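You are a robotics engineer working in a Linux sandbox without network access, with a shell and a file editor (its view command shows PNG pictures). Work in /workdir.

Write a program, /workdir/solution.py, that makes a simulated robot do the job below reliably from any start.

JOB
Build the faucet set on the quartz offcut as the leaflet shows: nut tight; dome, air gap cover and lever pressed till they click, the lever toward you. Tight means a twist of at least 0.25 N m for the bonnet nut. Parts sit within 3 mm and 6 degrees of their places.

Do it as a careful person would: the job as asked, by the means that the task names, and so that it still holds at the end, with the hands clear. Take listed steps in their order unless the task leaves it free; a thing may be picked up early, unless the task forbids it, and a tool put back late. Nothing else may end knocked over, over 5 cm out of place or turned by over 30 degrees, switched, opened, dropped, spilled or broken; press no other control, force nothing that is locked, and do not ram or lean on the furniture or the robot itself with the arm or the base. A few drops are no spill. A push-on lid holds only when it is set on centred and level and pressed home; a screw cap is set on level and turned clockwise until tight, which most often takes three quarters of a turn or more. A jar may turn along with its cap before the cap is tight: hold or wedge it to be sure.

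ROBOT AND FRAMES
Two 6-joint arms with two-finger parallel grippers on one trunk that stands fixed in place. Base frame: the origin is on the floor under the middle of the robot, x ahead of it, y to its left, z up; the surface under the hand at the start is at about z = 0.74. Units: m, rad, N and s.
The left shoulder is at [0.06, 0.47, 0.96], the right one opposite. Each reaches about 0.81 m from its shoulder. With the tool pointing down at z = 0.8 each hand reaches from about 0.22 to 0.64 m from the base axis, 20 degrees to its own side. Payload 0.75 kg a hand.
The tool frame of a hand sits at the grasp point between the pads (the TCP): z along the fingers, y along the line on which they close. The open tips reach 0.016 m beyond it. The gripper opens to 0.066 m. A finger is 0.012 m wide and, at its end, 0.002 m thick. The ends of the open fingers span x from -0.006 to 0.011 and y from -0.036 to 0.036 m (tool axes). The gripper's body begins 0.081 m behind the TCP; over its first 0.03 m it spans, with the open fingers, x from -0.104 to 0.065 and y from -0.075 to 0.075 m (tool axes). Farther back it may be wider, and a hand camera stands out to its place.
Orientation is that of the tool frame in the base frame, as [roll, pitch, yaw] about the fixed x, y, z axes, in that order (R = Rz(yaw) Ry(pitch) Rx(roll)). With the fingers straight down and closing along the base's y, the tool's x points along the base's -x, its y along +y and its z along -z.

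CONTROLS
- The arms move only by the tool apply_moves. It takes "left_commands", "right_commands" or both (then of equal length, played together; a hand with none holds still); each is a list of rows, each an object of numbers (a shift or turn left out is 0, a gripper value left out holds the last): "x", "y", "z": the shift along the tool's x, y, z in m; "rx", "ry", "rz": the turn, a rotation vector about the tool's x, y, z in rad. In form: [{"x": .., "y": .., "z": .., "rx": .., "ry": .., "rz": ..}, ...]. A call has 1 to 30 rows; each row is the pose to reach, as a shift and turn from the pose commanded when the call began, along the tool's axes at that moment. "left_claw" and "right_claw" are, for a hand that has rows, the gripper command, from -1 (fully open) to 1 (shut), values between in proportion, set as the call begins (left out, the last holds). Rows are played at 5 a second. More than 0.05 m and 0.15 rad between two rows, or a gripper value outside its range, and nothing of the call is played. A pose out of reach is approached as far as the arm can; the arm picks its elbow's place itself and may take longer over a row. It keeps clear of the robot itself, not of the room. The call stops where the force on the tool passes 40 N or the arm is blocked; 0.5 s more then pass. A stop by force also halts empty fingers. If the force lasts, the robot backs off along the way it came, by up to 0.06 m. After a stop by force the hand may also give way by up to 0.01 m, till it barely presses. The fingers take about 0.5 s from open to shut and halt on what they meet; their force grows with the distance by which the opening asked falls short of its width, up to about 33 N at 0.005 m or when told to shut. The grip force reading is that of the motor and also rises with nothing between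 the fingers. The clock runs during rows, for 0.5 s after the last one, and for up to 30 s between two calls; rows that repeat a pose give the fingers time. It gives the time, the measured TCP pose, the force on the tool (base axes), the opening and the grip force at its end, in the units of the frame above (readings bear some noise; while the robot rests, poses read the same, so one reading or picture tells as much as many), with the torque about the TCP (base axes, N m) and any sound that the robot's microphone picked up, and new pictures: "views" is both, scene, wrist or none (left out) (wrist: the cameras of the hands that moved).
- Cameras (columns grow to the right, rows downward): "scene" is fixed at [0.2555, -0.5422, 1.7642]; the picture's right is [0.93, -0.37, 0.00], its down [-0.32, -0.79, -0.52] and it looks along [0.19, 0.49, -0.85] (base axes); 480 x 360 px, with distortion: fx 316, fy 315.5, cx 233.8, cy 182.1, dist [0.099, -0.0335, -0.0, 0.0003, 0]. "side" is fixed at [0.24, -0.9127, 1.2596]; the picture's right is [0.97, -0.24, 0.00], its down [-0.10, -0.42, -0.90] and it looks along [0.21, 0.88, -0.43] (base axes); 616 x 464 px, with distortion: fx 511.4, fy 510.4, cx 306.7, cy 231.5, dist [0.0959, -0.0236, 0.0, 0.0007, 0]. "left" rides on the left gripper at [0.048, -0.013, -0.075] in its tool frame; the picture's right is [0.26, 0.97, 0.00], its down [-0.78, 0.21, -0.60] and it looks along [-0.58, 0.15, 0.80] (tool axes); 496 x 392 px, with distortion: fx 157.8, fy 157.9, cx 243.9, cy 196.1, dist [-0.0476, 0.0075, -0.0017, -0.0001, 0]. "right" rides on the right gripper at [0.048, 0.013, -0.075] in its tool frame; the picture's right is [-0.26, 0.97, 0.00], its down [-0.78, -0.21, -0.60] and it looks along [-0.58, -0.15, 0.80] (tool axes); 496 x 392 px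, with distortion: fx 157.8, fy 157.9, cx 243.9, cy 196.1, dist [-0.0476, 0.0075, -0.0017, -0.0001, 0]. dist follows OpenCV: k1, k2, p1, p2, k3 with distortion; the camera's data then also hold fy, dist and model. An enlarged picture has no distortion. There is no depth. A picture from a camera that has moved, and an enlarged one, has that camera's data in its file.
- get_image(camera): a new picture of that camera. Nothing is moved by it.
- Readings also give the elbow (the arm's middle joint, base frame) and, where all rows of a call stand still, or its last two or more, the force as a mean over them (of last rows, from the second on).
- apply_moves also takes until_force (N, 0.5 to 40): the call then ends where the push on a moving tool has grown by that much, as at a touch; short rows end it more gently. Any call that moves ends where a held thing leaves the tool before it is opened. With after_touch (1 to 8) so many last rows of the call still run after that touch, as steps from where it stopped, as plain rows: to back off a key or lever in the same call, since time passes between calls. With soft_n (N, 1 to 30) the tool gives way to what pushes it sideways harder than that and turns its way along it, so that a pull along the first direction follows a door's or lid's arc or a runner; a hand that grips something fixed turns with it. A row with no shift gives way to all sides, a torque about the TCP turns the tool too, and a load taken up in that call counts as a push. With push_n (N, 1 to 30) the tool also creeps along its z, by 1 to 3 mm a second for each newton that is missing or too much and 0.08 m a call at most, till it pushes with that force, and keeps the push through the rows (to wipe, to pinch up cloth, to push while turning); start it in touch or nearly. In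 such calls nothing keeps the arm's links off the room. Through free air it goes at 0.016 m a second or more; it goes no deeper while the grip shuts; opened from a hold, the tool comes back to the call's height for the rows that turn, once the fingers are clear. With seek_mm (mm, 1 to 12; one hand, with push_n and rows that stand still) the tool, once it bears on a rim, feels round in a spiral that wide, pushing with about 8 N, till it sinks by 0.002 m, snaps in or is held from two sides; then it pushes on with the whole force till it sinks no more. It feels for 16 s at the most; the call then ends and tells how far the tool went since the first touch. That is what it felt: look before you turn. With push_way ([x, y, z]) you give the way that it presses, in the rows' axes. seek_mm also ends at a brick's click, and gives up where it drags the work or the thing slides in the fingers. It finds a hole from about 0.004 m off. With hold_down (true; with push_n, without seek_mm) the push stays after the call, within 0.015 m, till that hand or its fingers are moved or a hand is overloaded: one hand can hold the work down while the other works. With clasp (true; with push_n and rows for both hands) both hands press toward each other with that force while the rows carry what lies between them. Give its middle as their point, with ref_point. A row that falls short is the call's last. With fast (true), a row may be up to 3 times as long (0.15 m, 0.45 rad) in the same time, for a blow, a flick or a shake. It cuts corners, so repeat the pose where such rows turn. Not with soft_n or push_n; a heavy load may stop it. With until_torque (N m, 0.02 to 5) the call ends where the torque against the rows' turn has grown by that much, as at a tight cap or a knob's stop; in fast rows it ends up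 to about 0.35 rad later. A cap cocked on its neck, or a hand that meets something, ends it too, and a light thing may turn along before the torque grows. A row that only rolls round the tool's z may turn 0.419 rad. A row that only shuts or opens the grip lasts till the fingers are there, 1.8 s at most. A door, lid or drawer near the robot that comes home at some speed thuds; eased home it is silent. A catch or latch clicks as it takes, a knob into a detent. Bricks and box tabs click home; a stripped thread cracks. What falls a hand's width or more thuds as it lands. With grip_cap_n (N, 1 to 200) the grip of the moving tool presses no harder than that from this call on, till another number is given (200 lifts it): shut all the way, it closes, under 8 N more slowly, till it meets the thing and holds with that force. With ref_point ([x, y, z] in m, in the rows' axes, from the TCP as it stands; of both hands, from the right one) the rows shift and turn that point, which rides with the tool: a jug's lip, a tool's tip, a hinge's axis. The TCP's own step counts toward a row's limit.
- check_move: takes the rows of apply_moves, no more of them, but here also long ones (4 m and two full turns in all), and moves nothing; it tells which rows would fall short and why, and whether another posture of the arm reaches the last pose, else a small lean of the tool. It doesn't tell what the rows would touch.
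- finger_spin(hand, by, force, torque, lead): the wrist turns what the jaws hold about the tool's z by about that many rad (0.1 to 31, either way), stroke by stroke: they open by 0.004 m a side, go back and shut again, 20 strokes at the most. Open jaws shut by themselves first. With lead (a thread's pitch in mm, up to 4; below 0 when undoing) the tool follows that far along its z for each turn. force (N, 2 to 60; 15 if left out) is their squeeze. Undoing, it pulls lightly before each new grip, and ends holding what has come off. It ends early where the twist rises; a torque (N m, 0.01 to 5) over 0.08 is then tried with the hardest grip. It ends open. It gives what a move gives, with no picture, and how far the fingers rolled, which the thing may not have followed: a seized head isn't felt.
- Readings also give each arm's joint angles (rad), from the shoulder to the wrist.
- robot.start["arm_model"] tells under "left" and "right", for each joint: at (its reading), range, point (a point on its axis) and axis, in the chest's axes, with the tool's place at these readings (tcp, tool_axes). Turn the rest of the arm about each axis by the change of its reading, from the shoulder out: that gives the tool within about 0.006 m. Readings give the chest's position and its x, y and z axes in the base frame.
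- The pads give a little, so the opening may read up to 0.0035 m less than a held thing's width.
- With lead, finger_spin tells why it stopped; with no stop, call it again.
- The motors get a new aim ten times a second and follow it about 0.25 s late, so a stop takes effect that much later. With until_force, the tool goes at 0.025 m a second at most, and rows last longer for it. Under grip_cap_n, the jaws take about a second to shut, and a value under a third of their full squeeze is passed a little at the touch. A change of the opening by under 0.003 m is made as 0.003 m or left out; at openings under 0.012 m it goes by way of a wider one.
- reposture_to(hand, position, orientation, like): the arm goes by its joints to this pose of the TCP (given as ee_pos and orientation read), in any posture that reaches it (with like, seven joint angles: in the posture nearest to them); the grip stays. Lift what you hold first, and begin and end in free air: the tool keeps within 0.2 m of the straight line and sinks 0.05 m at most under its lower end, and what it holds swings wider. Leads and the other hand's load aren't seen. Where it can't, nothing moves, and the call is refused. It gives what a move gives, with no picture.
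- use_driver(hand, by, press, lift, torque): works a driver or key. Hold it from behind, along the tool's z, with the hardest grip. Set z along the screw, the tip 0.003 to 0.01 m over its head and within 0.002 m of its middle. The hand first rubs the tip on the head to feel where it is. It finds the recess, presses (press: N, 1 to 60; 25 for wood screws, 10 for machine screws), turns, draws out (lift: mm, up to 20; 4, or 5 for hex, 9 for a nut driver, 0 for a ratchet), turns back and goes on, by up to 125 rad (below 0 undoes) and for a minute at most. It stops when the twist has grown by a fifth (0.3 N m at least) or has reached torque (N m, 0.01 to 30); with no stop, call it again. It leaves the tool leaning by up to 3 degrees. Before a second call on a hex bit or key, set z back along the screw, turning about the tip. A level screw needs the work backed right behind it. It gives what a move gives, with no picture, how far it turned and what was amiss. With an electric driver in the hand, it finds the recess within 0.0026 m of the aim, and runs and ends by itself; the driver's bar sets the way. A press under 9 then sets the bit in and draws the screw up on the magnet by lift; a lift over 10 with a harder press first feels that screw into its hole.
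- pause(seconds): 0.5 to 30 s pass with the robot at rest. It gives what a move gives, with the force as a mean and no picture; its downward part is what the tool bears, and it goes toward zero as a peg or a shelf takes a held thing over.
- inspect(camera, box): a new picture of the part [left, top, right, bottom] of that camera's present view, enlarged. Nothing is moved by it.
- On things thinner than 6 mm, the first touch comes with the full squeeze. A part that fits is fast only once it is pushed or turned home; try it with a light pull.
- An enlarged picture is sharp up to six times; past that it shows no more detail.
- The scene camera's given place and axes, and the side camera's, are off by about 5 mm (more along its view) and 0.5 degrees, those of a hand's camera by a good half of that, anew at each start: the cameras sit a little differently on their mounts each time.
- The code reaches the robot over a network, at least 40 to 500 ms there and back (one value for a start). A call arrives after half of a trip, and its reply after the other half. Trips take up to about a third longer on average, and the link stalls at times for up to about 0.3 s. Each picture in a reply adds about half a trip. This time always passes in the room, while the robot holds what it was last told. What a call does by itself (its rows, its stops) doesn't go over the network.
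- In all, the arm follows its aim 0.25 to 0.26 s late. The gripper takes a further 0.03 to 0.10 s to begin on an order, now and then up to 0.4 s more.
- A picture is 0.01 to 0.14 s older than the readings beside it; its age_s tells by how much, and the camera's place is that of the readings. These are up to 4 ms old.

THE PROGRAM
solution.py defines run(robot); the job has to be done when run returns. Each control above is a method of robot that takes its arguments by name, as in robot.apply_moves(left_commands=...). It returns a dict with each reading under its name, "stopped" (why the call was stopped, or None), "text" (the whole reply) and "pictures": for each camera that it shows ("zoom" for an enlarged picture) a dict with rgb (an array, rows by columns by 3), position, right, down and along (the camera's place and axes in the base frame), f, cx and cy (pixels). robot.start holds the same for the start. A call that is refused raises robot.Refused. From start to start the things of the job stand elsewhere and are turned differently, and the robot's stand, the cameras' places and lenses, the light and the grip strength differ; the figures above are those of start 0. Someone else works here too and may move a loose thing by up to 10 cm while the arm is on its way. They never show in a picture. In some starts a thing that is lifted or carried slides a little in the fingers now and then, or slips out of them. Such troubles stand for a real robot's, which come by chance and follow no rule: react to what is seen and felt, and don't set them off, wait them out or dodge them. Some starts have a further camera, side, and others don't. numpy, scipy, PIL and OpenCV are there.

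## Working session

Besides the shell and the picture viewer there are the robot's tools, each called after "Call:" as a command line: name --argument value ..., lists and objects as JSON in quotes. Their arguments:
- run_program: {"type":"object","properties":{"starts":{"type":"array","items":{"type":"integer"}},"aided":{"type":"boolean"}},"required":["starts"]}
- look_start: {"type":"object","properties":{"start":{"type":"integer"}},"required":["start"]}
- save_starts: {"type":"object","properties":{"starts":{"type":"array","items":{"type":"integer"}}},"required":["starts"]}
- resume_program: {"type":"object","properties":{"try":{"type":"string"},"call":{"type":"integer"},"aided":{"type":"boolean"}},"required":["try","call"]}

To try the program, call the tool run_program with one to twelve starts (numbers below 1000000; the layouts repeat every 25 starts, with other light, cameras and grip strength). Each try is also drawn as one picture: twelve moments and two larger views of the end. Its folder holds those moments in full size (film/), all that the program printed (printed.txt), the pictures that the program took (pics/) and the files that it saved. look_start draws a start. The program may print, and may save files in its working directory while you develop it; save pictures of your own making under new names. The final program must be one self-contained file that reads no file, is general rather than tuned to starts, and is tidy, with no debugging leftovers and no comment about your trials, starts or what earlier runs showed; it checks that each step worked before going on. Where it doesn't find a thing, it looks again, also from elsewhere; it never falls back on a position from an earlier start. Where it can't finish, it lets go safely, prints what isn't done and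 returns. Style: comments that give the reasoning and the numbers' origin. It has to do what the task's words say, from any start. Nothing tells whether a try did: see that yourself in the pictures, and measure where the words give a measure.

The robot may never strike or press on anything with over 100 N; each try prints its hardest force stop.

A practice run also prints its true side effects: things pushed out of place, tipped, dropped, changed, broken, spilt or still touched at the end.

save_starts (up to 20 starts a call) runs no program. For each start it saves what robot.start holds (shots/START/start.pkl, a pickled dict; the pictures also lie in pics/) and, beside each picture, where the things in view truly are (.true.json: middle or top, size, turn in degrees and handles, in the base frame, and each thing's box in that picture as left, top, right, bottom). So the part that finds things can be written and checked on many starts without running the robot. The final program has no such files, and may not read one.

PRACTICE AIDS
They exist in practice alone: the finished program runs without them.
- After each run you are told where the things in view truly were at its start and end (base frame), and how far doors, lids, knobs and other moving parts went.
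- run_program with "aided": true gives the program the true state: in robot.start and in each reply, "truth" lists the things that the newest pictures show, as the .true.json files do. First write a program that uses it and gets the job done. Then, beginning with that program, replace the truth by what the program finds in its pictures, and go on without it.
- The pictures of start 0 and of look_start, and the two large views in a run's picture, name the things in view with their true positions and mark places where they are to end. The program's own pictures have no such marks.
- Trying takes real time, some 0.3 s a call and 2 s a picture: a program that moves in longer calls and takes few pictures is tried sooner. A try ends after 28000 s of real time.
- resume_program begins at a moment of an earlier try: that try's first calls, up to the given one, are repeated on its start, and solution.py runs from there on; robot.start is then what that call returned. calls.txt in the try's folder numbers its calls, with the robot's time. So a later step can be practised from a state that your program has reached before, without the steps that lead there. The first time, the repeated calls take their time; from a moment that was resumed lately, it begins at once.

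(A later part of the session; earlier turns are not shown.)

```bash
cd /workdir && cat src/f_parts.py src/f_search.py
```

```text
# ----------------------------------------------------------------------------
# The parts: where they go and how they can be held
# ----------------------------------------------------------------------------

YAWS = np.arange(-165, 181, 15) * DEG
TILTS = np.array([-45, -30, -15, 0, 12, 22, 30, 37, 44, 51, 58, 70, 90, 110]) * DEG
TIP_CORNERS = np.array([(x, 0, FINGER_CUTS[0][0]) for x in FINGER_CUTS[0][1]]) * MM

# A way to hold a part: the tool's pose in the part's frame, the spot between
# the fingers that is put on the part, the widths shut and open, a cost, and
# whether it is firm enough to fit the part with.
Grasp = namedtuple("Grasp", "pose pad width opening cost firm", defaults=[True])
# A round stretch of a part that the fingers can close on.
Band = namedtuple("Band", "centre axis radius")


def floor(points):
    """The height of the board or the table under each point."""
    x, y = points[..., 0] / MM, points[..., 1] / MM
    on_board = (x > BOARD_X[0]) & (x < BOARD_X[1]) & (y > BOARD_Y[0]) & (y < BOARD_Y[1])
    return np.where(on_board, BOARD_TOP, TABLE_TOP) * MM


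def raised(T, height):
    return moved(T, np.asarray(height)[..., None] * Z)


def overreach(poses):
    """How high a part has to be let go for the fingertips to stay 1 mm above its seat."""
    lowest = (poses[..., 2, :3] @ TIP_CORNERS.T).min(-1) + poses[..., 2, 3]
    return np.where(lowest < -0.1 * MM, MM - lowest, 0)


def band(centre, axis, radius):
    return Band(np.array(centre) * MM, unit(axis), radius * MM)


def grasps_on(shape, band, R, pad, cost, firm=True, spare=16):
    """The grasp with the tool's axes R on a band, as a list: empty if the hand,
    open or shut, would touch another bit of the part."""
    G, width = pose(band.centre - R @ pad, R), round(2 * band.radius / MM)
    opening = min(width + spare, round(WIDEST / MM))
    rest = shape.cloud[norm(np.cross(shape.cloud - band.centre, band.axis)) > band.radius + 0.8 * MM]
    room = min(gap(palm(1).solids + palm(-1).solids, G, shape.cloud, 6 * MM),
               *(gap(fingers(w).solids, G, rest, 6 * MM) for w in (width, opening)))
    return [Grasp(G, pad, 2 * band.radius, opening * MM, cost + 1 - room / (6 * MM), firm)] if room > 1.5 * MM else []


class Part:
    """A loose part. Lengths are given in mm.

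    seat: its origin's place in the finished set.
    entry, clear: the heights of its origin at which it meets what it fits on,
        and at which it passes over everything there.
    holds: bands round its axis, as (height, radius, how far the fingertips may
        reach below the part's bottom).
    limbs: further bands, good enough to carry or turn it by.
    facing: "keyed" if it goes on one way round only, "swivels" if it can be
        turned afterward; a round part has none.
    press: the push (N) that the hand gives it before letting go.
    top: for a part that clicks, its top's height and the opening with which
        both fingertips land on that top.
    weight, centre: about what it weighs (N), and where.
    """

    def __init__(self, name, shape, seat, entry, holds, clear=None, limbs=(), facing=None, press=4, top=None, weight=0,
                 centre=(0, 0, 0)):
        self.name, self.shape, self.facing, self.press = name, shape, facing, press
        self.seat, self.entry, self.clear = pose(np.array(seat) * MM), entry * MM, (clear or entry) * MM
        self.weight, self.centre = weight, np.array(centre) * MM
        self.bands = [band((0, 0, height), Z, radius) for height, radius, _ in holds] + list(limbs)
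        self.T, self.sure, self.mounted, self.clicked = None, False, False, False

        self.grasps = []
        for hold, (height, _, under) in zip(self.bands, holds):
            for tilt in TILTS:
                # The grip's middle lies between the fingertip's lowest corner
                # and the pad's middle, as far up as the room below allows.
                corner = TIP_CORNERS[0] + ramp(tilt, -0.1, 0.1) * (TIP_CORNERS[1] - TIP_CORNERS[0])
                depth = (corner - PAD) @ [np.sin(tilt), 0, np.cos(tilt)]
                share = min(1, (height + under) * MM / max(depth, 1e-6))
                for R in pointing(YAWS, tilt):
                    self.grasps += grasps_on(shape, hold, R, corner + share * (PAD - corner), 0.6 * (1 - share) + 0.4 * (tilt < 0))
        # Once mounted, the spout is best turned by the far end of its tube.
        self.handles = self.grasps + [grasp for yaw in (0, np.pi) for R in pointing(yaw, TILTS) if shape is SPOUT
                                      for grasp in grasps_on(shape, limbs[-1], R, PAD, -0.5, spare=24)]
        self.presses = [grasp for tilt in TILTS[5:10] for R in pointing(YAWS, tilt) if top
                        for grasp in grasps_on(shape, band((0, 0, top[0] + 4), Z, top[1] / 2), R, TIP_CORNERS[1], 0, spare=0)]

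    @property
    def middle(self):
        return apply(self.T, self.shape.middle)

    @property
    def lift(self):
        """How far it has to rise to be off any stand that it may be on."""
        if self.on_post(self.T):
            return max(self.clear + 12 * MM - self.T[2, 3], 0.01)
        return 0.05 if self.shape is SPOUT else 0.03

    def on_post(self, T):
        """Whether, at the pose T, it is upright over its seat."""
        return norm((T - self.seat)[:2, 3]) < 8 * MM and T[2, 2] > np.cos(20 * DEG) and T[2, 3] > self.seat[2, 3] - 0.01

    def rests(self):
        """The ways it stands or lies by itself on a flat top: poses over the origin."""
        turns = {SPOUT: [rot(-15.2 * DEG * Y)], PUMP: [rot(side * 98 * DEG * X) for side in (1, -1)]}.get(self.shape, [np.eye(3)])
        if self.shape in (CARTRIDGE, COVER) and abs(self.T[2, 2]) < 0.5:      # it may also stay on the side it lies on
            turns.append(rot(swing(self.T[:3, 2], self.T[:3, 2] * [1, 1, 0])) @ self.T[:3, :3])
        return [pose(-np.r_[(R @ self.shape.middle)[:2], (self.shape.hull @ R[2]).min()], R) for R in turns]


def kit():
    """The parts in the leaflet's order."""
    thin = [(2, 27, 4), (2, 27, 0)]
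    tube = [band((x, 0, 11.1 - 0.37 * x), (1, 0, -0.37), 10) for x in (-55, -68, -82, -145)]
    handle = [band((x, 0, 15.5 - 0.16 * x), (1, 0, -0.16), 8.1) for x in (-35, -55, -75)]
    return [
        Part("base ring", BASE_RING, (0, 0, 0), 76, [(4, 29, 3), (4, 29, -0.5)]),
        Part("lower bearing ring", BEARING_RING, (0, 0, 9.8), 76, thin),
        Part("spout", SPOUT, (0, 0, 13.8), 76, [(45, 27, 0)], limbs=tube, facing="swivels", press=15, weight=2,
             centre=(-65, 0, 38)),
        Part("upper bearing ring", BEARING_RING, (0, 0, 61.8), 76, thin),
        Part("cartridge", CARTRIDGE, (0, 0, 51), 76, [(49, 12.45, 0), (28, 17.35, 0)], facing="keyed", press=12,
             weight=0.4, centre=(0, 0, 28)),
        Part("nut", NUT, (0, 0, 74), 86, [(16, 26.35, 0)], clear=124),
        Part("dome", DOME, (0, 0, 90.5), 106, [(6, 26.2, -1)], clear=124, press=24, top=(14, 33)),
        Part("lever", LEVER, (0, 0, 105), 124, [(16, 19.5, -2)], limbs=handle, facing="keyed", press=24, top=(24.6, 16),
             weight=0.8, centre=(-18, 0, 17)),
        Part("air gap cover", COVER, (0, SIDE, 3), 42, [(40, 22.5, 0), (30, 22.5, 0)], press=24, top=(52, 16),
             weight=0.5, centre=(0, 0, 30)),
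        Part("soap pump", PUMP, (0, -SIDE, -30.5), 14, [(84, 12.9, 0), (55, 12.9, 0)], limbs=[band((0, 0, 35), Z, 5.6)],
             facing="swivels", press=10, weight=0.5, centre=(-3, 0, 62))]


# ----------------------------------------------------------------------------
# Finding parts: every way a part can rest is tried at every pixel of its
# colour, and the best tries are fitted and weighed against each other
# ----------------------------------------------------------------------------

SAMPLES = 40
# Directions spread evenly over the sphere, some 16 degrees apart.
HEIGHTS = np.linspace(-1, 1, 162)
DIRECTIONS = spin(Z, 2.39996 * np.arange(162))[..., 0] * np.sqrt(1 - HEIGHTS ** 2)[:, None] + HEIGHTS[:, None] * Z


@lru_cache(maxsize=None)
def template(shape, direction):
    """Even samples of what shows from one of DIRECTIONS: of the edges (place,
    direction) and of the skin (place, normal, colour, whether it is chrome)."""
    def drawn(weights):
        return np.searchsorted(np.cumsum(weights), (np.arange(SAMPLES) + 0.5) / SAMPLES * weights.sum())

    way = DIRECTIONS[direction]
    camera = Camera(pose(shape.middle + 0.35 * way, rot(swing(Z, -way))), 1, (10, 10), (20, 20))
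    *_, weights, edges = camera.contour(shape, IDENTITY, 150)
    skin, _, facing = camera.surface(shape, IDENTITY)
    skin = skin[drawn(facing)]
    return np.column_stack([shape.edges[edges[drawn(weights)], :6], shape.skin[skin, :6], shape.colours[skin],
                            shape.chrome[skin]]).astype(np.float32)


@lru_cache(maxsize=None)
def stances(shape):
    """The turns in which a shape may rest, a few mm apart at its ends."""
    leaning = [rot(t * DEG * unit([-66, 0, 74])) for t in range(-60, 61, 30)]
    turns, step = {
        # On its stands or on the socket and the nozzle, either of which may be off the board; or on its side.
        SPOUT: ([rot(-t * DEG * Y) for t in (0, 14, 20)] + [rot(t * DEG * X) for t in (90, -90)], 3),
        LEVER: ([rot(t * DEG * X) for t in (0, 90, -90, 180)], 5),
        # Upright in its holder, on either side, or propped on the ends of its tube and nozzle.
        PUMP: ([np.eye(3)] + [rot(t * DEG * X) for t in (95, -95, 116, -116)] + [rot(-45 * DEG * Y) @ R for R in leaning], 7.5),
        CARTRIDGE: ([np.eye(3), rot(90 * DEG * Y)], 10),
        COVER: ([np.eye(3), rot(90 * DEG * Y), rot(180 * DEG * Y)], 10),
    }.get(shape, ([np.eye(3), rot(21 * DEG * Y)], 30))      # flat, or across the board's edge
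    R = np.concatenate([spin(Z, np.arange(0, 360, step) * DEG) @ turn for turn in turns])
    if shape not in (SPOUT, LEVER, PUMP):
        R = R[np.unique(R[..., 2].round(3) + 0.0, axis=0, return_index=True)[1]]
    return R, (R[:, 2] @ shape.hull.T).min(1)


def dropped(shape, T):
    """T raised or lowered till the shape just touches the board or the table."""
    points = apply(T, shape.hull)
    return raised(T, (floor(points) - points[:, 2]).max())


def scan(picture, shapes, tile=40, margin=280):
    """Likely poses of the shapes in one picture: (score, shape, pose, picture, pixel)."""
    # Layers for the templates to be laid on: edges in 8 directions, the colours, and an empty one.
    dx, dy = (slope * SLOPE_UNIT for slope in picture.slopes)
    slopes = [norm(dx * np.cos(a) + dy * np.sin(a)) for a in np.arange(8, dtype=np.float32) * np.pi / 8]
    strengths = [np.maximum(across - slopes[k - 4], 0) / (across + 0.02) * picture.free for k, across in enumerate(slopes)]
    layers = [cv2.GaussianBlur(s, (0, 0), 1.3) - cv2.blur(s, (25, 25)) for s in strengths] + list(picture.colours)
    layers = np.pad(np.array(layers, np.float16), ((0, 1), (margin, margin), (margin, margin)))
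    strides = np.array([1, layers.shape[2], layers[0].size])
    stride = int(np.clip(2.6 * MM * picture.f / (picture.eye[2] - BOARD_TOP * MM), 2, 6))
    found = []
    for shape in shapes:
        R, lowest = stances(shape)
        colour, each = np.bincount(shape.colours).argmax(), np.arange(len(R))
        spots = np.argwhere(picture.colours[colour, ::stride, ::stride].T > 0.6) * stride
        spots = spots[np.all(np.abs(picture.at_height(spots, BOARD_TOP * MM)[:, :2] - [0.02, 0]) < [0.36, 0.62], 1)]
        for corner in np.unique(spots // tile, axis=0):
            # Within a tile the view changes too little to matter.
            pixels = spots[np.all(spots // tile == corner, 1)]
            if len(pixels) < 4:
                continue
            middle = pixels.mean(0)
            ray = unit(picture.rays(middle))
            table = np.array([template(shape, k) for k in (-ray @ R @ DIRECTIONS.T).argmax(1)])
            edges, along, skin, normals = (table[..., k:k + 3] @ R.swapaxes(1, 2) for k in (0, 3, 6, 9))
            shown = ~((table[..., 13] > 0) & mirrors_wood(normals, ray))
            # The sample that is laid on the pixel: one of the right colour that faces the camera.
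            anchors = skin[each, (shown * (table[..., 12] == colour) * (1 - normals @ ray + normals[..., 2])).argmax(1)]
            heights = anchors[:, 2] - lowest + floor(picture.at_height(middle, -0.04))
            origins = (picture.at_height(middle, heights) - anchors)[:, None]
            at = picture.project(origins + edges)
            turn = bearing(picture.project(origins + edges + 1e-3 * along) - at) / np.pi * 8 + 4
            layer = np.hstack([turn.round() % 8, np.where(shown, 8 + table[..., 12], len(layers) - 1)])
            at = np.clip(np.hstack([at, picture.project(origins + skin)]) - middle, -margin, margin - 1)
            index = (np.dstack([at.round(), layer]) @ strides).astype(int)
            weights = np.repeat(np.column_stack([np.full(len(R), 2.5 / SAMPLES), 1 / (shown.sum(1) + 3)]), SAMPLES, 1)
            scores = np.array([(layers.take(index + k) * weights).sum(1) for k in (pixels + margin) @ strides[:2]]).T
            for k in np.argsort(-scores.max(1))[:4]:
                pixel = pixels[scores[k].argmax()]
                T = dropped(shape, pose(picture.at_height(pixel, heights[k]) - anchors[k], R[k]))
                T = pose(picture.at_height(pixel, T[2, 3] + anchors[k, 2]) - anchors[k], R[k])
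                found.append((scores[k].max(), shape, T, picture, pixel))
    return found


def likeness(pictures, shape, T):
    """How well pictures bear out a pose, edges and colours counting for 1 each,
    and the area in which they do. A mere corner of a part in view isn't believed."""
    support, count = np.array([picture.support(shape, T) for picture in pictures]).T
    area, agreed = sum(picture.colouring(shape, T).sum(1) for picture in pictures)
    return support @ count / (count.sum() + 20) + agreed / (area + 30 * MM * MM), area


def alike(shape, A, B):
    """Whether two poses are about the same."""
    axes = [0, 2] if shape in (SPOUT, LEVER, PUMP) else [2]
    return norm(apply(A, shape.middle) - apply(B, shape.middle)) < 12 * MM and norm((A - B)[:3, axes].T).max() < 0.3


def rested(shape, T):
    """T set exactly upright or level where a flat top leaves it no other way
    to be, and how far the pose may then be doubted."""
    points = apply(T, shape.hull)
    levels = floor(points[points[:, 2] < points[:, 2].min() + 6 * MM])
    tilt = np.arccos(np.clip(T[2, 2], -1, 1))
    exact = np.round(tilt / (np.pi / 2)) * np.pi / 2
    middle = apply(T, shape.middle)
    if shape in (SPOUT, PUMP) or np.ptp(levels) > 0 or abs(tilt - exact) > 14 * DEG or (shape is LEVER and exact):
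        return T, doubt_about(pose(middle), T, [0.005, 0.005, 0.003], [0.06, 0.06, 0.1])
    T = orbit(T, middle, (exact - tilt) * unit(np.cross(Z, T[:3, 2])))
    bare = levels[0] - 12 * MM < points[:, 2].min() < levels[0] + 12 * MM and norm((STANDS.cloud - middle)[:, :2]).min() > 0.015
    T = dropped(shape, T) if bare else T
    turns = [0.015, 0.015, 0.1] if exact != np.pi / 2 else [0.015, 0.1, 0.1]
    frame = pose(middle, spin(Z, bearing(T[:3, 2]) + np.pi / 2))
    return T, doubt_about(frame, T, [0.005, 0.005, 0.001 if bare else 0.003], turns)


def key_shown(pictures, T):
    """How much of the cartridge's red key is in sight at the pose T, and how much of that is red (mm^2)."""
    return sum(picture.colouring(CARTRIDGE, T)[:, RED] for picture in pictures) / MM ** 2


def keyed(pictures, T):
    """The cartridge's pose T, turned about its axis to match the red key and the square stem."""
    def merit(turn):
        U = T @ pose(R=spin(Z, turn))
        support = sum(picture.support(CARTRIDGE, U)[0] for picture in pictures)
        return key_shown(pictures, U) @ [-1, 2.5] + 100 * support - 0.1 * abs(turn)

    return T @ pose(R=spin(Z, max(np.arange(-180, 180, 10) * DEG, key=merit)))


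def recognise(pictures, shapes, guesses=()):
    """Yields (shape, pose) for those of the shapes that are found. The one that
    explains most goes first, and claims its pixels from the rest."""
    def judged(shape, T, views):
        like, area = likeness(views, shape, T)
        return dict(shape=shape, T=T, views=views, like=like, gain=(like - 0.75) * area)

    shapes, tried, fitted = list(shapes), [], []
    finds = sorted((find for picture in pictures for find in scan(picture, set(shapes))), key=lambda find: -find[0])
    finds = [(9, shape, T, None, (0, 0)) for shape, T in guesses] + finds
    while shapes:
        for score, shape, T, picture, (u, v) in finds:
            if (score > 0.6 and shape in shapes and (picture is None or picture.free[v, u])
                    and sum(f["shape"] is shape for f in fitted) < 6
                    and not any(other is shape and alike(shape, T, U) for other, U in tried)):
                middle = pose(apply(T, shape.middle))
                prior = doubt_about(middle, T, [0.01, 0.01, 0.005], [0.15, 0.15, 0.2])
                views = [p for p in pictures if p.inside(p.project(middle[:3, 3]), -2 * p.f * shape.radius)] or pictures
                U = fit([picture], shape, T, prior, (4, 2.5, 1.5))[0] if picture else T
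                U = fit(views, shape, U, prior, (6, 4, 2, 1.2), T)[0]
                tried += [(shape, T), (shape, U)]
                fitted.append(judged(shape, U, views))
        best = max(fitted, key=lambda f: f["gain"], default=None)
        if best is None or best["like"] < 0.8:
            return
        shape, views = best["shape"], best["views"]
        T = keyed(views, best["T"]) if shape is CARTRIDGE else best["T"]
        T = fit(views, shape, *rested(shape, T), (3, 2, 1.2))[0]
        note("   found", shape=SHAPES[id(shape)], like=best["like"], next=[round(f["gain"] / best["gain"], 2) for f in fitted if f["shape"] is shape and not alike(shape, T, f["T"])], T=np.r_[apply(T, shape.middle) * 1000, np.arccos(T[2, 2]) / DEG, bearing(T[:3, 0]) / DEG])
        yield shape, T
        shapes.remove(shape)
        for picture in views:
            picture.claim([(shape, T)])
            picture.scene.append((shape, T))
        fitted = [judged(f["shape"], f["T"], f["views"]) if norm((f["T"] - T)[:3, 3]) < 0.25 else f for f in fitted
                  if f["shape"] in shapes and not alike(shape, T, f["T"])]
        fitted = [f for f in fitted if f["like"] > 0.8]


def leaflet_place(pictures):
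    """The leaflet's pose: where along the board its lower part shows no wood."""
    sheet = np.array([(190 + 0.56 * h, y, h - 67) for h in (10, 30, 50, 70) for y in range(-210, 211, 10)]) * MM
    shifts = np.arange(-300, 301, 5)[:, None] * MM * Y
    score = -norm(shifts)
    for picture in pictures:
        pixels = picture.project(sheet + shifts[:, None])
        u, v = np.moveaxis(np.clip(pixels, 0, picture.size - 1).astype(int), -1, 0)
        score = score + ((picture.colours[GREY, v, u] - 0.4) * (picture.free[v, u] & picture.inside(pixels))).sum(1)
    return pose(shifts[score.argmax()])
```

```bash
cd /workdir && cat src/g_plan.py
```

```text
# ----------------------------------------------------------------------------
# The workplace: what stands in the way, ways round it, and plans to bring a
# part to its seat
# ----------------------------------------------------------------------------

class Workplace:
    def __init__(self, robot):
        self.robot = robot
        self.arms = [Arm(robot, "left"), Arm(robot, "right")]
        self.parts = kit()
        self.leaflet = [(LEAFLET, pose(y * Y)) for y in (-0.2, 0.2)]     # till it is found: wherever it may be
        # The part in a hand: which, its pose in the tool's frame, and the grasp that was aimed at.
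        self.held, self.hold, self.grasp, self.holder = None, None, None, None

    def scene(self, without=None):
        """Everything solid, as (shape, pose)."""
        parts = [(part.shape, part.T) for part in self.parts if part.T is not None and part is not without]
        return [(SLAB, IDENTITY), (STANDS, IDENTITY)] + self.leaflet + parts

    def cloud(self, without=None):
        return np.vstack([apply(T, shape.cloud) for shape, T in self.scene(without)])

    @staticmethod
    def headroom(arm, tools, opening=WIDEST):
        """How far the lowest corner of the hand is above the board or the table."""
        corners = np.vstack([fingers(round(opening / MM)).hull[::12], arm.palm.hull[::4]]
                            + [hull.corners for hull in arm.palm.solids + fingers(round(opening / MM), 2).solids])
        points = corners @ tools[..., :3, :3].swapaxes(-1, -2) + tools[..., None, :3, 3]
        return (points[..., 2] - floor(points)).min(-1)

    @staticmethod
    def room(arm, tool, cloud, opening=WIDEST, limit=0.04):
        """How far the hand is from the nearest point of the cloud."""
        return gap(fingers(round(opening / MM)).solids + arm.palm.solids, tool, cloud, limit)

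    def travel(self, arm, goal, **options):
        """Goes to a posture, raising the arm at the shoulder as far as it takes
        to pass over everything."""
        for other in self.arms:
            if other is not arm and not other.parked and goal is not PARKED:
                self.travel(other, PARKED)
        cloud = self.cloud(self.held)
        tree = cKDTree(cloud)

        def clearances(q):
            tools = arm.tool(q)
            room = np.minimum([self.room(arm, tool, cloud, arm.grip) for tool in tools], self.headroom(arm, tools))
            if self.held and arm is self.holder:
                points = np.array([apply(tool @ self.hold, self.held.shape.cloud[::5]) for tool in tools])
                room = np.minimum(room, np.minimum(tree.query(points, distance_upper_bound=0.05)[0],
                                                   points[..., 2] - floor(points)).min(1))
            return room

        # The ends may be tight; elsewhere 25 mm cover the lag and corners cut.
        ends = np.array([arm.q, goal])
        tight, places = clearances(ends), arm.tool(ends)[:, :3, 3]
        routes = []
        for height in -1, 0.06, 0.11, 0.16, 0.21, 0.27:
            tops = ends.copy()
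            tops[:, 1] -= np.maximum(height - places[:, 2], 0) / norm((places - arm.base[:3, 3])[:, :2])
            corners = np.array([ends[0], tops[0], tops[1], ends[1]])
            q = np.vstack([np.linspace(a, b, 2 + int(np.abs((b - a) * [1, 1, 1, 0.4, 0.4, 0.4]).max() / 0.025))
                           for a, b in zip(corners, corners[1:])])
            away = norm(arm.tool(q)[:, None, :3, 3] - places)
            shortfall = (np.minimum((tight - 3 * MM + 0.25 * away).min(1), 25 * MM) - clearances(q)).max()
            routes.append((shortfall, [c for before, c in zip(corners, corners[1:]) if np.any(c != before)]))
            if shortfall <= 0:
                break
        arm.follow(min(routes, key=lambda route: route[0])[1] or [goal], rest=1, **options)

    def viewpoints(self, arm, point, distances, slants=(0, 20, 40, 55)):
        """Postures, best first, from which the hand camera sees a point past its
        fingers: it does along the tool's z."""
        azimuth = bearing(point - arm.base[:3, 3])
        distance, slant, turn, roll = (grid.ravel() for grid in np.meshgrid(
            distances, np.array(slants) * DEG, np.arange(-90, 91, 30) * DEG, [0, -0.8, 0.8]))
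        R = pointing(azimuth + turn, slant - 0.1, roll)
        eyes = point - distance[:, None] * (R @ unit([-0.1, 0, 1]))
        tools = pose(eyes - R @ arm.mount[:3, 3], R)
        q = arm.joints(tools)
        cost = awkwardness(q) + 0.1 * np.abs(turn) + 0.1 * np.abs(roll) + distance
        cloud = self.cloud(self.held)
        for k in np.argsort(cost):
            if (np.isfinite(cost[k]) and self.headroom(arm, tools[k]) > 0.04 and self.room(arm, tools[k], cloud) > 0.035
                    and unhidden(eyes[k], point[None], self.leaflet)[0]):
                yield q[k]

    def stagings(self, part):
        """Free places to set a part down for a new grip: near the middle of each
        arm's reach, and between the two, where the other arm can take over."""
        tree = cKDTree(self.cloud(part)[:, :2])
        spots = np.array([(x, y, 0) for x in (-205, -100, -40, 20) for y in range(-400, 401, 40)]) * MM
        spots[:, 2] = floor(spots)
        poses = []
        for anchor in apply(self.arms[1].base @ inverse(self.arms[1].root), [(0.34, 0, 0), (0.42, 0.3, 0), (0.42, -0.3, 0)]):
            found = 0
            for spot in spots[np.argsort(norm((spots - anchor)[:, :2]))]:
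                free = []
                for T in (pose(spot, spin(Z, yaw)) @ rest for rest in part.rests() for yaw in YAWS):
                    points = apply(T, part.shape.cloud[::7])
                    low = points[points[:, 2] < spot[2] + 14 * MM]
                    margin = low[:, None] + 8 * MM * np.array([X, -X, Y, -Y])
                    if (tree.query(points[:, :2])[0].min() > 25 * MM and np.all(floor(margin) == spot[2])
                            and low[:, 0].min() > TABLE_EDGE * MM + 0.03):
                        free.append(T)
                poses += free
                found += bool(free)
                if found == 2:
                    break
        return poses

    def efforts(self, arm, tools, rise, opening):
        """The awkwardness of tool poses and of lifting from them; endless where
        the hand would be in the table."""
        effort = np.full(len(tools), np.inf)
        for rows in np.array_split(np.flatnonzero(tools[:, 2, 2] < 0.2), 1 + len(tools) // 3000):
            effort[rows] = awkwardness(arm.joints(tools[rows]))
            rows = rows[np.isfinite(effort[rows])]
            effort[rows] = (effort[rows] + awkwardness(arm.joints(raised(tools[rows], rise[rows])))) / 2
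            effort[rows[self.headroom(arm, tools[rows], opening) < -0.7 * MM]] = np.inf
        return effort + 0.4 * angle_between(tools[:, :3, 2], -Z) ** 2

    def makeshifts(self, part):
        """Grasps for a part that lies badly, far off or hemmed in: on any of its
        bands and up to 22 degrees askew. They only serve to fetch it."""
        R = pointing(*(grid.ravel() for grid in np.meshgrid(YAWS, TILTS[4:11], np.arange(-90, 91, 15) * DEG)))
        cloud, grasps = self.cloud(part), []
        cloud = cloud[norm(cloud - part.middle) < 0.3]
        for hold in part.bands * bool(part.weight):
            askew = np.abs(R[:, :, 1] @ part.T[:3, :3] @ hold.axis)
            for pad in PAD, PINCH:
                tools, opening = pose(apply(part.T, hold.centre) - R @ pad, R), min(2 * hold.radius + 0.012, WIDEST)
                for arm in self.arms:
                    cost = self.efforts(arm, tools, np.full(len(R), part.lift), opening) + 8 * askew ** 2 + 4 * R[:, 2, 1] ** 2
                    good = (grasp for k in np.argsort(cost) if cost[k] < np.inf and askew[k] < 0.38
                            and self.room(arm, tools[k], cloud, opening, 6 * MM) > MM
                            for grasp in grasps_on(part.shape, hold, part.T[:3, :3].T @ R[k], pad, 1.5 + 16 * askew[k] ** 2, False, 12))
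                    grasps += islice(good, 12)
        return grasps

    def plan(self, part, shunned=(), direct=True):
        """The first leg (arm, grasp, where to, whether that is the seat) of the
        cheapest way to the seat, with up to two stops for a new grip. A part in
        the hand starts out with the grip as it is."""
        grasps = part.grasps + ([self.grasp._replace(pose=inverse(self.hold))] if self.held else [])
        cost, leg = self.search(part, grasps, [], shunned, direct)
        # A leg costs 2, so a stop can only pay against a dearer plan.
        if cost > 4.5:
            grasps = grasps if self.held else grasps + self.makeshifts(part)
            cost, leg = self.search(part, grasps, self.stagings(part), shunned, direct)
        if leg is None:
            raise Trouble(f"no grip brings the {part.name} to its seat")
        return leg

    def search(self, part, grasps, stagings, shunned, direct):
        """Reach is worked out for all grasps at all sites at once. Collisions take
        longer, so only the plan in the lead is checked for them, till one stays
        in the lead."""
        poses, pads, widths, openings, costs, firm = map(np.array, zip(*grasps))
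        yaws = [0] if part.facing == "keyed" else YAWS
        sites = np.array([self.holder.tool() @ self.hold if self.held else part.T]
                         + [part.seat @ pose(R=spin(Z, yaw)) for yaw in yaws] + stagings)
        final = np.arange(1, 1 + len(yaws))
        rise = np.full(len(sites), part.lift)
        rise[final] = part.clear - part.seat[2, 3] + 12 * MM
        drop = overreach(poses) * firm * (np.arange(len(sites)) > 0)[:, None]
        # Round parts give the same tool pose many times over; each is judged once.
        keys = (sites.swapaxes(1, 2) @ np.sin(np.arange(16) ** 2).reshape(4, 4)).reshape(-1, 16) @ poses.reshape(-1, 16).T
        _, first, same = np.unique((keys + drop).round(11), return_index=True, return_inverse=True)
        same = same.reshape(keys.shape)

        def tools(k):
            s, g = divmod(first[k], len(grasps))
            return raised(sites[s] @ poses[g], drop[s, g])

        chunks = np.array_split(np.arange(len(first)), 1 + len(first) // 10000)
        cost = np.array([np.concatenate([self.efforts(arm, tools(k), rise[first[k] // len(grasps)], openings.max())
                                         for k in chunks])[same] for arm in self.arms]) + costs / 2
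        # A pinch hardly resists turning about the line between the fingertips.
        offset = part.centre - (poses[:, :3, :3] @ pads[..., None])[..., 0] - poses[:, :3, 3]
        cost += (part.weight * (sites[:, 2, :3] @ np.cross(poses[:, :3, 1], offset).T) / 0.015) ** 2
        cost[:, final] += np.where(firm, 0, np.inf)
        if part.facing == "swivels":
            cost[:, final] += (0.6 * (np.abs(yaws) > 0.01) + 0.6 * np.abs(yaws))[:, None]
        starts = sites[0] @ poses
        cost[:, 0] += 4 * starts[:, 2, 1] ** 2       # the fingers come down best when they close level
        for arm, tool in shunned:
            cost[self.arms.index(arm), 0] += 1.5 * (norm(rotvec(inverse(starts) @ tool)) < 20 * DEG)
        checked = set()
        if self.held:
            a = self.arms.index(self.holder)
            cost[:, 0] = np.inf
            cost[a, 0, -1] = 0
            checked.add((a, same[0, -1]))

        # What the part will rest on is left out: the fingertips are meant to come close to it.
        cloud = self.cloud(part)
        aside = norm(cloud[:, :2] - part.seat[:2, 3])
        tree = cKDTree(cloud[(aside > 0.035) & (cloud[:, 2] > MM)])
        cloud = cloud[(aside > 0.05) | (cloud[:, 2] > max(part.seat[2, 3], 0) + MM)]
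        for s in final:
            cost[:, s] += np.inf if tree.query(apply(sites[s], part.shape.cloud))[0].min() < 8 * MM else 0

        while True:
            total, legs = self.cheapest(cost, final, direct)
            fresh = {(a, same[s, g]): g for a, g, *ends in legs for s in ends if (a, same[s, g]) not in checked}
            if not legs:
                return total, None
            if not fresh:
                note("   plan", legs=[(self.arms[a].side, "" if firm[g] else "makeshift", int(np.arccos(-(sites[s0] @ poses[g])[2, 2]) / DEG), int(np.arccos(-(sites[s1] @ poses[g])[2, 2]) / DEG), (sites[s1][:2, 3] * 1000).round().tolist(), int(bearing(sites[s1][:3, 0]) / DEG), round(cost[a, s0, g], 1), round(cost[a, s1, g], 1)) for a, g, s0, s1 in legs])
                a, g, _, s = legs[0]
                return total, (self.arms[a], grasps[g], sites[s], s in final)
            for (a, k), g in fresh.items():
                near = cloud[norm(cloud - apply(tools(k), -0.08 * Z)) < 0.2]
                room = min(self.room(self.arms[a], raised(tools(k), h), near, w, 6 * MM)
                           for h, w in ((0, widths[g]), (0, openings[g]), (0.015, openings[g]), (0.035, openings[g])))
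                cost[a, same == k] += np.inf if room < -0.5 * MM else 3 * (1 - room / (6 * MM)) ** 2
            checked |= set(fresh)

    @staticmethod
    def cheapest(cost, final, direct):
        """The least cost and its legs (arm, grasp, from, to), for costs by arm, site and grasp; site 0 is the start."""
        best, least = [], np.inf
        resting, history = np.r_[0, np.full(cost.shape[1] - 1, np.inf)], []
        for _ in range(3):
            taking = resting[:, None] + cost
            origin = taking.argmin(1)
            arriving = (taking.min(1)[:, None] + cost + 2).transpose(1, 0, 2).reshape(cost.shape[1], -1)
            history.append((origin, arriving.argmin(1)))
            resting = arriving.min(1)
            if resting[final].min() < least and (direct or len(history) > 1):
                site, least, best = final[resting[final].argmin()], resting[final].min(), []
                for origin, choice in reversed(history):
                    a, g = divmod(choice[site], cost.shape[2])
                    best.insert(0, (a, g, origin[a, g], site))
                    site = origin[a, g]
            resting[:final[-1] + 1] = np.inf
        return least, best

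    def sweep(self, part, grasps, turn):
        """The arm and grasp that can turn a mounted part farthest about its axis,
        up to the given turn, and how far that is."""
        steps = np.linspace(0, turn, 2 + int(abs(turn) / (5 * DEG)))
        tools = (part.T @ pose(R=spin(Z, steps)))[:, None] @ np.array([grasp.pose for grasp in grasps])
        cloud, choices = self.cloud(part), []
        for arm in self.arms:
            effort = awkwardness(arm.joints(tools)).T
            for g, count in enumerate(np.cumprod(effort < 0.9, 1).sum(1)):
                if count > 1:
                    choices.append((effort[g, :count].mean() + grasps[g].cost - count / 4, arm, g, count))
        for _, arm, g, count in sorted(choices, key=lambda choice: choice[0]):
            if all(self.room(arm, tool, cloud, grasps[g].opening, 6 * MM) > 3 * MM for tool in tools[:count, g]):
                return arm, grasps[g], steps[count - 1]
        raise Trouble(f"no hand can turn the {part.name}")
```

```bash
cd /workdir && cat src/h_eyes.py
```

```text
# ----------------------------------------------------------------------------
# Looking: for the slab, for loose parts, and at a part in or under the hand
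# ----------------------------------------------------------------------------

# Places to look at, on one side of the slab (mm); together they take in the
# board and the table round it. The second set lies between the first.
SURVEYS = [(-150, 130), (-150, 380), (120, 400), (130, 190)], [(-200, 20), (-200, 280), (-40, 500), (10, 270), (200, 330)]
# Edge support is 0.36 or more for a right pose, and 0.32 at most for a wrong one.
SUPPORTED = 0.33


class Eyes(Workplace):
    @staticmethod
    def slab_in(picture, guesses, reach):
        """The best fit of the slab near the guesses: support, pose, information."""
        fits = []
        for T in guesses:
            T, information = fit([picture], SLAB, picture.align(SLAB, T, reach), doubt(0.02, 0.08), (6, 4, 2, 1.2))
            support, count = picture.support(SLAB, T)
            fits.append((support * ramp(count, 0, 300), T, information))       # a mere corner proves nothing
        return max(fits, key=lambda f: f[0])

    @staticmethod
    def misviews(picture, T):
        """Before calibration the camera may be rolled by 6 degrees, and 20 mm too near or far."""
        along = picture.T[:3, 2]
        return [moved(T, depth * along, roll * along) for roll in (0, -0.05, 0.05, -0.1, 0.1) for depth in (0, -0.02, 0.02)]

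    def find_slab(self, arm):
        """Looks over the table for the brass body with the slab's outline round it."""
        for y in 0, -0.2, 0.2:
            arm.assume(pose([0.55, y, 0.74 - TABLE_TOP * MM]))       # the table is at 0.74 m
            self.travel(arm, next(self.viewpoints(arm, 0 * Z, (0.45, 0.38))))
            picture = arm.look(0 * Z, 0.26)
            _, _, sizes, middles = cv2.connectedComponentsWithStats((picture.colours[BRASS] > 0.5).astype(np.uint8))
            places = picture.at_height(middles[1 + np.argsort(-sizes[1:, cv2.CC_STAT_AREA])], 0.04) - 0.04 * Z
            for place in places[norm(places) < 0.25][:4]:
                support, T, information = self.slab_in(picture, self.misviews(picture, pose(place)), 20)
                note("find slab", picture, [(SLAB, T)], support=support, off=difference(T, IDENTITY) * 1000)
                if support > SUPPORTED:
                    arm.learn(picture, T, information)
                    return
        raise Trouble("the quartz offcut isn't to be seen")

    def calibrate(self, arm):
        """Ties the arm's readings to the slab, by pictures from postures far apart."""
        choices = np.array(list(self.viewpoints(arm, 0.02 * Z, (0.24, 0.32, 0.4))))
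        choices = choices[arm.tool(choices)[:, 2, 3] > 0.11]
        q, visited = choices[0], []
        for _ in range(10):
            self.travel(arm, q)
            picture = arm.look(0.02 * Z, 0.15)
            guesses = self.misviews(picture, IDENTITY)
            support, T, information = self.slab_in(picture, *((guesses, 50) if len(arm.sightings) < 4 else (guesses[:3], 14)))
            note("calibrate", picture, [(SLAB, T)], support=support, off=difference(T, IDENTITY) * 1000)
            if support > SUPPORTED:
                arm.learn(picture, T, information)
            if len(arm.sightings) == 7:
                return
            visited.append(q)
            q = choices[norm((choices[:, None] - visited) * [2, 2, 1, 1, 1, 0.5]).min(1).argmax()]
        raise Trouble(f"the {arm.side} camera doesn't make out the slab")

    def views(self, point, radius, distances):
        """Pictures of a point from ever new directions, the steepest first."""
        for arm in sorted(self.arms, key=lambda arm: norm(arm.base[:3, 3] - point) + 0.08 * arm.parked):
            choices = np.array(list(self.viewpoints(arm, point, distances, (0, 20, 40)))).reshape(-1, 6)
            ways = unit(arm.camera(choices)[:, :3, 3] - point)
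            merit, novelty = 0.3 * ways[:, 2] - np.linspace(0, 0.1, len(ways)), np.full(len(ways), 0.6)
            while len(ways) and novelty.max() > 0.15:
                k = np.argmax(merit + novelty)
                self.travel(arm, choices[k])
                yield arm.look(point, radius)
                novelty = np.minimum(novelty, angle_between(ways, ways[k]))

    def identify(self, pictures, sought):
        """Updates the poses of the parts sought from pictures. Returns those not found."""
        if not pictures:
            return sought
        known = [(SLAB, IDENTITY)] + [(p.shape, p.T) for p in self.parts if p.T is not None and p not in sought]
        for picture in pictures:
            picture.scene = picture.scene[:1] + known
            picture.claim(picture.scene)
        if len(self.leaflet) > 1:
            self.leaflet = [(LEAFLET, leaflet_place(pictures))]
        for picture in pictures:
            picture.claim(self.leaflet)
            picture.scene += self.leaflet + [(STANDS, IDENTITY)]
        missing = list(sought)
        for shape, T in recognise(pictures, [p.shape for p in sought], [(p.shape, p.T) for p in sought if p.T is not None]):
            part = min((p for p in missing if p.shape is shape), key=lambda p: 1 if p.T is None else norm((p.T - T)[:3, 3]))
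            part.T, part.sure = T, shape is not CARTRIDGE or key_shown(pictures, T)[1] > 10
            missing.remove(part)
        for picture in pictures: note("identify", picture, [(p.shape, p.T) for p in sought if p not in missing], missing=[p.name for p in missing])
        return missing

    def survey(self):
        """Looks all over the board for the loose parts. Those not found have no pose afterward."""
        missing = [part for part in self.parts if not part.mounted]
        for places in SURVEYS:
            sides = (1, -1) if self.arms[1].parked else (-1, 1)
            points = [np.array([x, side * y, -45]) * MM for side in sides for x, y in places]
            missing = self.identify([p for point in points for p in islice(self.views(point, 0.16, (0.4, 0.34)), 2)], missing)
            for part in missing:
                part.T = None
            if not missing:
                return

    def locate(self, part):
        """Finds a loose part's exact pose: where it was, else round there, else anywhere."""
        def closely():
            views = self.views(part.middle, part.shape.radius + 0.04, (0.26, 0.32))
            if self.identify(list(islice(views, 2)), [part]):
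                return False
            # The cartridge's key may face away, and its square stem leaves four ways for it to be turned.
            for _ in range(3):
                if not part.sure:
                    self.identify(list(islice(views, 1)), [part])
            return True

        if part.T is not None:
            if closely():
                return
            near = [p for p in self.parts if not p.mounted and (p.T is None or norm(p.middle - part.middle) < 0.1)]
            pictures = list(islice(self.views(part.middle, 0.13 + part.shape.radius, (0.4, 0.34)), 2))
            if part not in self.identify(pictures, near) and closely():
                return
        self.survey()
        if part.T is None:
            raise Trouble(f"the {part.name} isn't to be found")
        closely()

    def sight(self, arm, part, spread):
        """Refines a resting part's pose from just above it."""
        picture = arm.look(part.middle, part.shape.radius + 3 * spread)
        picture.scene += self.scene(part)
        scale = picture.f / norm(part.middle - picture.eye)
        prior = doubt_about(pose(part.middle), part.T, [spread, spread, 1.5 * MM], [0.04, 0.04, 0.1])
        guess = picture.align(part.shape, part.T, int(2 * spread * scale))
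        T, _ = fit([picture], part.shape, guess, prior, (6, 4, 2, 1.2), expected=part.T)
        support = picture.support(part.shape, T)[0]
        note("sight " + part.name, picture, [(part.shape, T), (part.shape, part.T)], support=support, like=likeness([picture], part.shape, T)[0], off=difference(T, part.T) * 1000)
        if support < SUPPORTED:
            raise Trouble(f"the {part.name} isn't where it was")
        part.T = T

    def fit_hold(self, picture):
        """Refines the held part's pose in the hand, in which it may have slid or swung."""
        shape, tool = self.held.shape, self.holder.tool()
        expected, pinch = tool @ self.hold, tool @ pose(PINCH)
        scale = picture.f / norm(pinch[:3, 3] - picture.eye)
        fits = []
        for spread, swung in [(1.5 * MM, 0)] + [(4 * MM, turn) for turn in (0, 0.15, -0.15, 0.35, -0.35, 0.6, -0.6, 0.9, -0.9)]:
            T = orbit(expected, pinch[:3, 3], swung * pinch[:3, 1])
            # The fingers centre a part; it is freest to turn about the line on which they close.
            prior = doubt_about(pinch, T, [spread, 0.6 * MM, spread], [0.025, 40 * spread, 0.025])
            T, _ = fit([picture], shape, T, prior, np.geomspace(max(spread * scale, 3), 1.2, 5))
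            fits.append((picture.support(shape, T)[0] - 0.02 * bool(fits), T))
            if fits[-1][0] > 0.5:
                break
        support, T = max(fits, key=lambda f: f[0])
        note("held " + self.held.name, picture, [(shape, T), (shape, expected)], support=support, tries=len(fits), off=difference(inverse(tool) @ T, self.hold) * 1000, w=self.holder.width * 1000)
        self.hold = inverse(tool) @ T
        return T

    def sight_held(self):
        part, arm = self.held, self.holder
        picture = arm.look(apply(arm.tool() @ self.hold, part.shape.middle), part.shape.radius + 0.015)
        picture.scene += self.scene(part)
        self.fit_hold(picture)

    def sight_seat(self, arm, part):
        """The pose of a part, held or mounted, from one picture of it and of the slab.

        The slab is loose and may have slid, and the calibration leaves about
        1 mm. So the frame is moved, level, to where the seat now seems to be.
        """
        T = arm.tool() @ self.hold if self.held else part.T
        picture = arm.look(T[:3, 3], 0.11 if part.shape in (SPOUT, LEVER, PUMP) else 0.065)
        hand, others = picture.scene, [(p.shape, p.T) for p in self.parts if p.mounted and p is not part]
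        if self.held:
            picture.scene = hand + [(SLAB, IDENTITY)] + others
            T = self.fit_hold(picture)
        picture.scene = hand + others + [(part.shape, T)]
        slab, _ = fit([picture], SLAB, IDENTITY, doubt(1.5 * MM, 0.005), (10, 6, 4, 2, 1.2))
        note("seat " + part.name, picture, [(SLAB, slab), (part.shape, T)], support=picture.support(SLAB, slab), slab=difference(slab, IDENTITY) * 1000)
        if not self.held:
            picture.scene = hand + [(shape, slab @ U) for shape, U in [(SLAB, IDENTITY)] + others]
            T = self.fit_mounted(picture, part, slab)
        entry = np.r_[part.seat[:2, 3], part.entry]
        self.reframe(pose((apply(slab, entry) - entry) * [1, 1, 0]) @ orbit(IDENTITY, entry, rotvec(slab) * Z))
        note("   pose", T=difference(inverse(slab) @ T, pose(part.seat[:3, 3] * [1, 1, 0])) * [1000, 1000, 1000, 1 / DEG, 1 / DEG, 1 / DEG])
        return inverse(slab) @ T

    def view_seat(self, part):
        """Measures a mounted part from the side, where its height shows best."""
        point = apply(part.seat, part.shape.middle * Z)
        for arm in sorted(self.arms, key=lambda arm: arm.parked):
            for q in islice(self.viewpoints(arm, point, (0.19, 0.23), (40, 55)), 1):
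                self.travel(arm, q, opening=WIDEST)
                part.T = self.sight_seat(arm, part)
                return
        raise Trouble(f"no camera gets near the {part.name}")

    @staticmethod
    def fit_mounted(picture, part, slab):
        """A part that was let go on its post is as it was left, or has sunk home."""
        home = part.seat @ pose(R=spin(Z, bearing(part.T[:3, 0])))
        fits = []
        for T in slab @ part.T, slab @ home:
            T, _ = fit([picture], part.shape, T, doubt([MM, MM, 3 * MM], [0.03, 0.03, 0.1]), (10, 6, 4, 2, 1.2))
            fits.append((picture.support(part.shape, T)[0], T))
        support, T = max(fits, key=lambda f: f[0])
        note("mounted " + part.name, picture, [(part.shape, T)], support=[round(f[0], 2) for f in fits])
        if support < SUPPORTED - 0.05:
            part.mounted = False
            raise Trouble(f"the {part.name} isn't on its seat")
        return T

    def reframe(self, slab):
        for arm in self.arms:
            arm.reframe(slab)
        for part in self.parts:
            if part.T is not None and not part.mounted:
                part.T = inverse(slab) @ part.T
```

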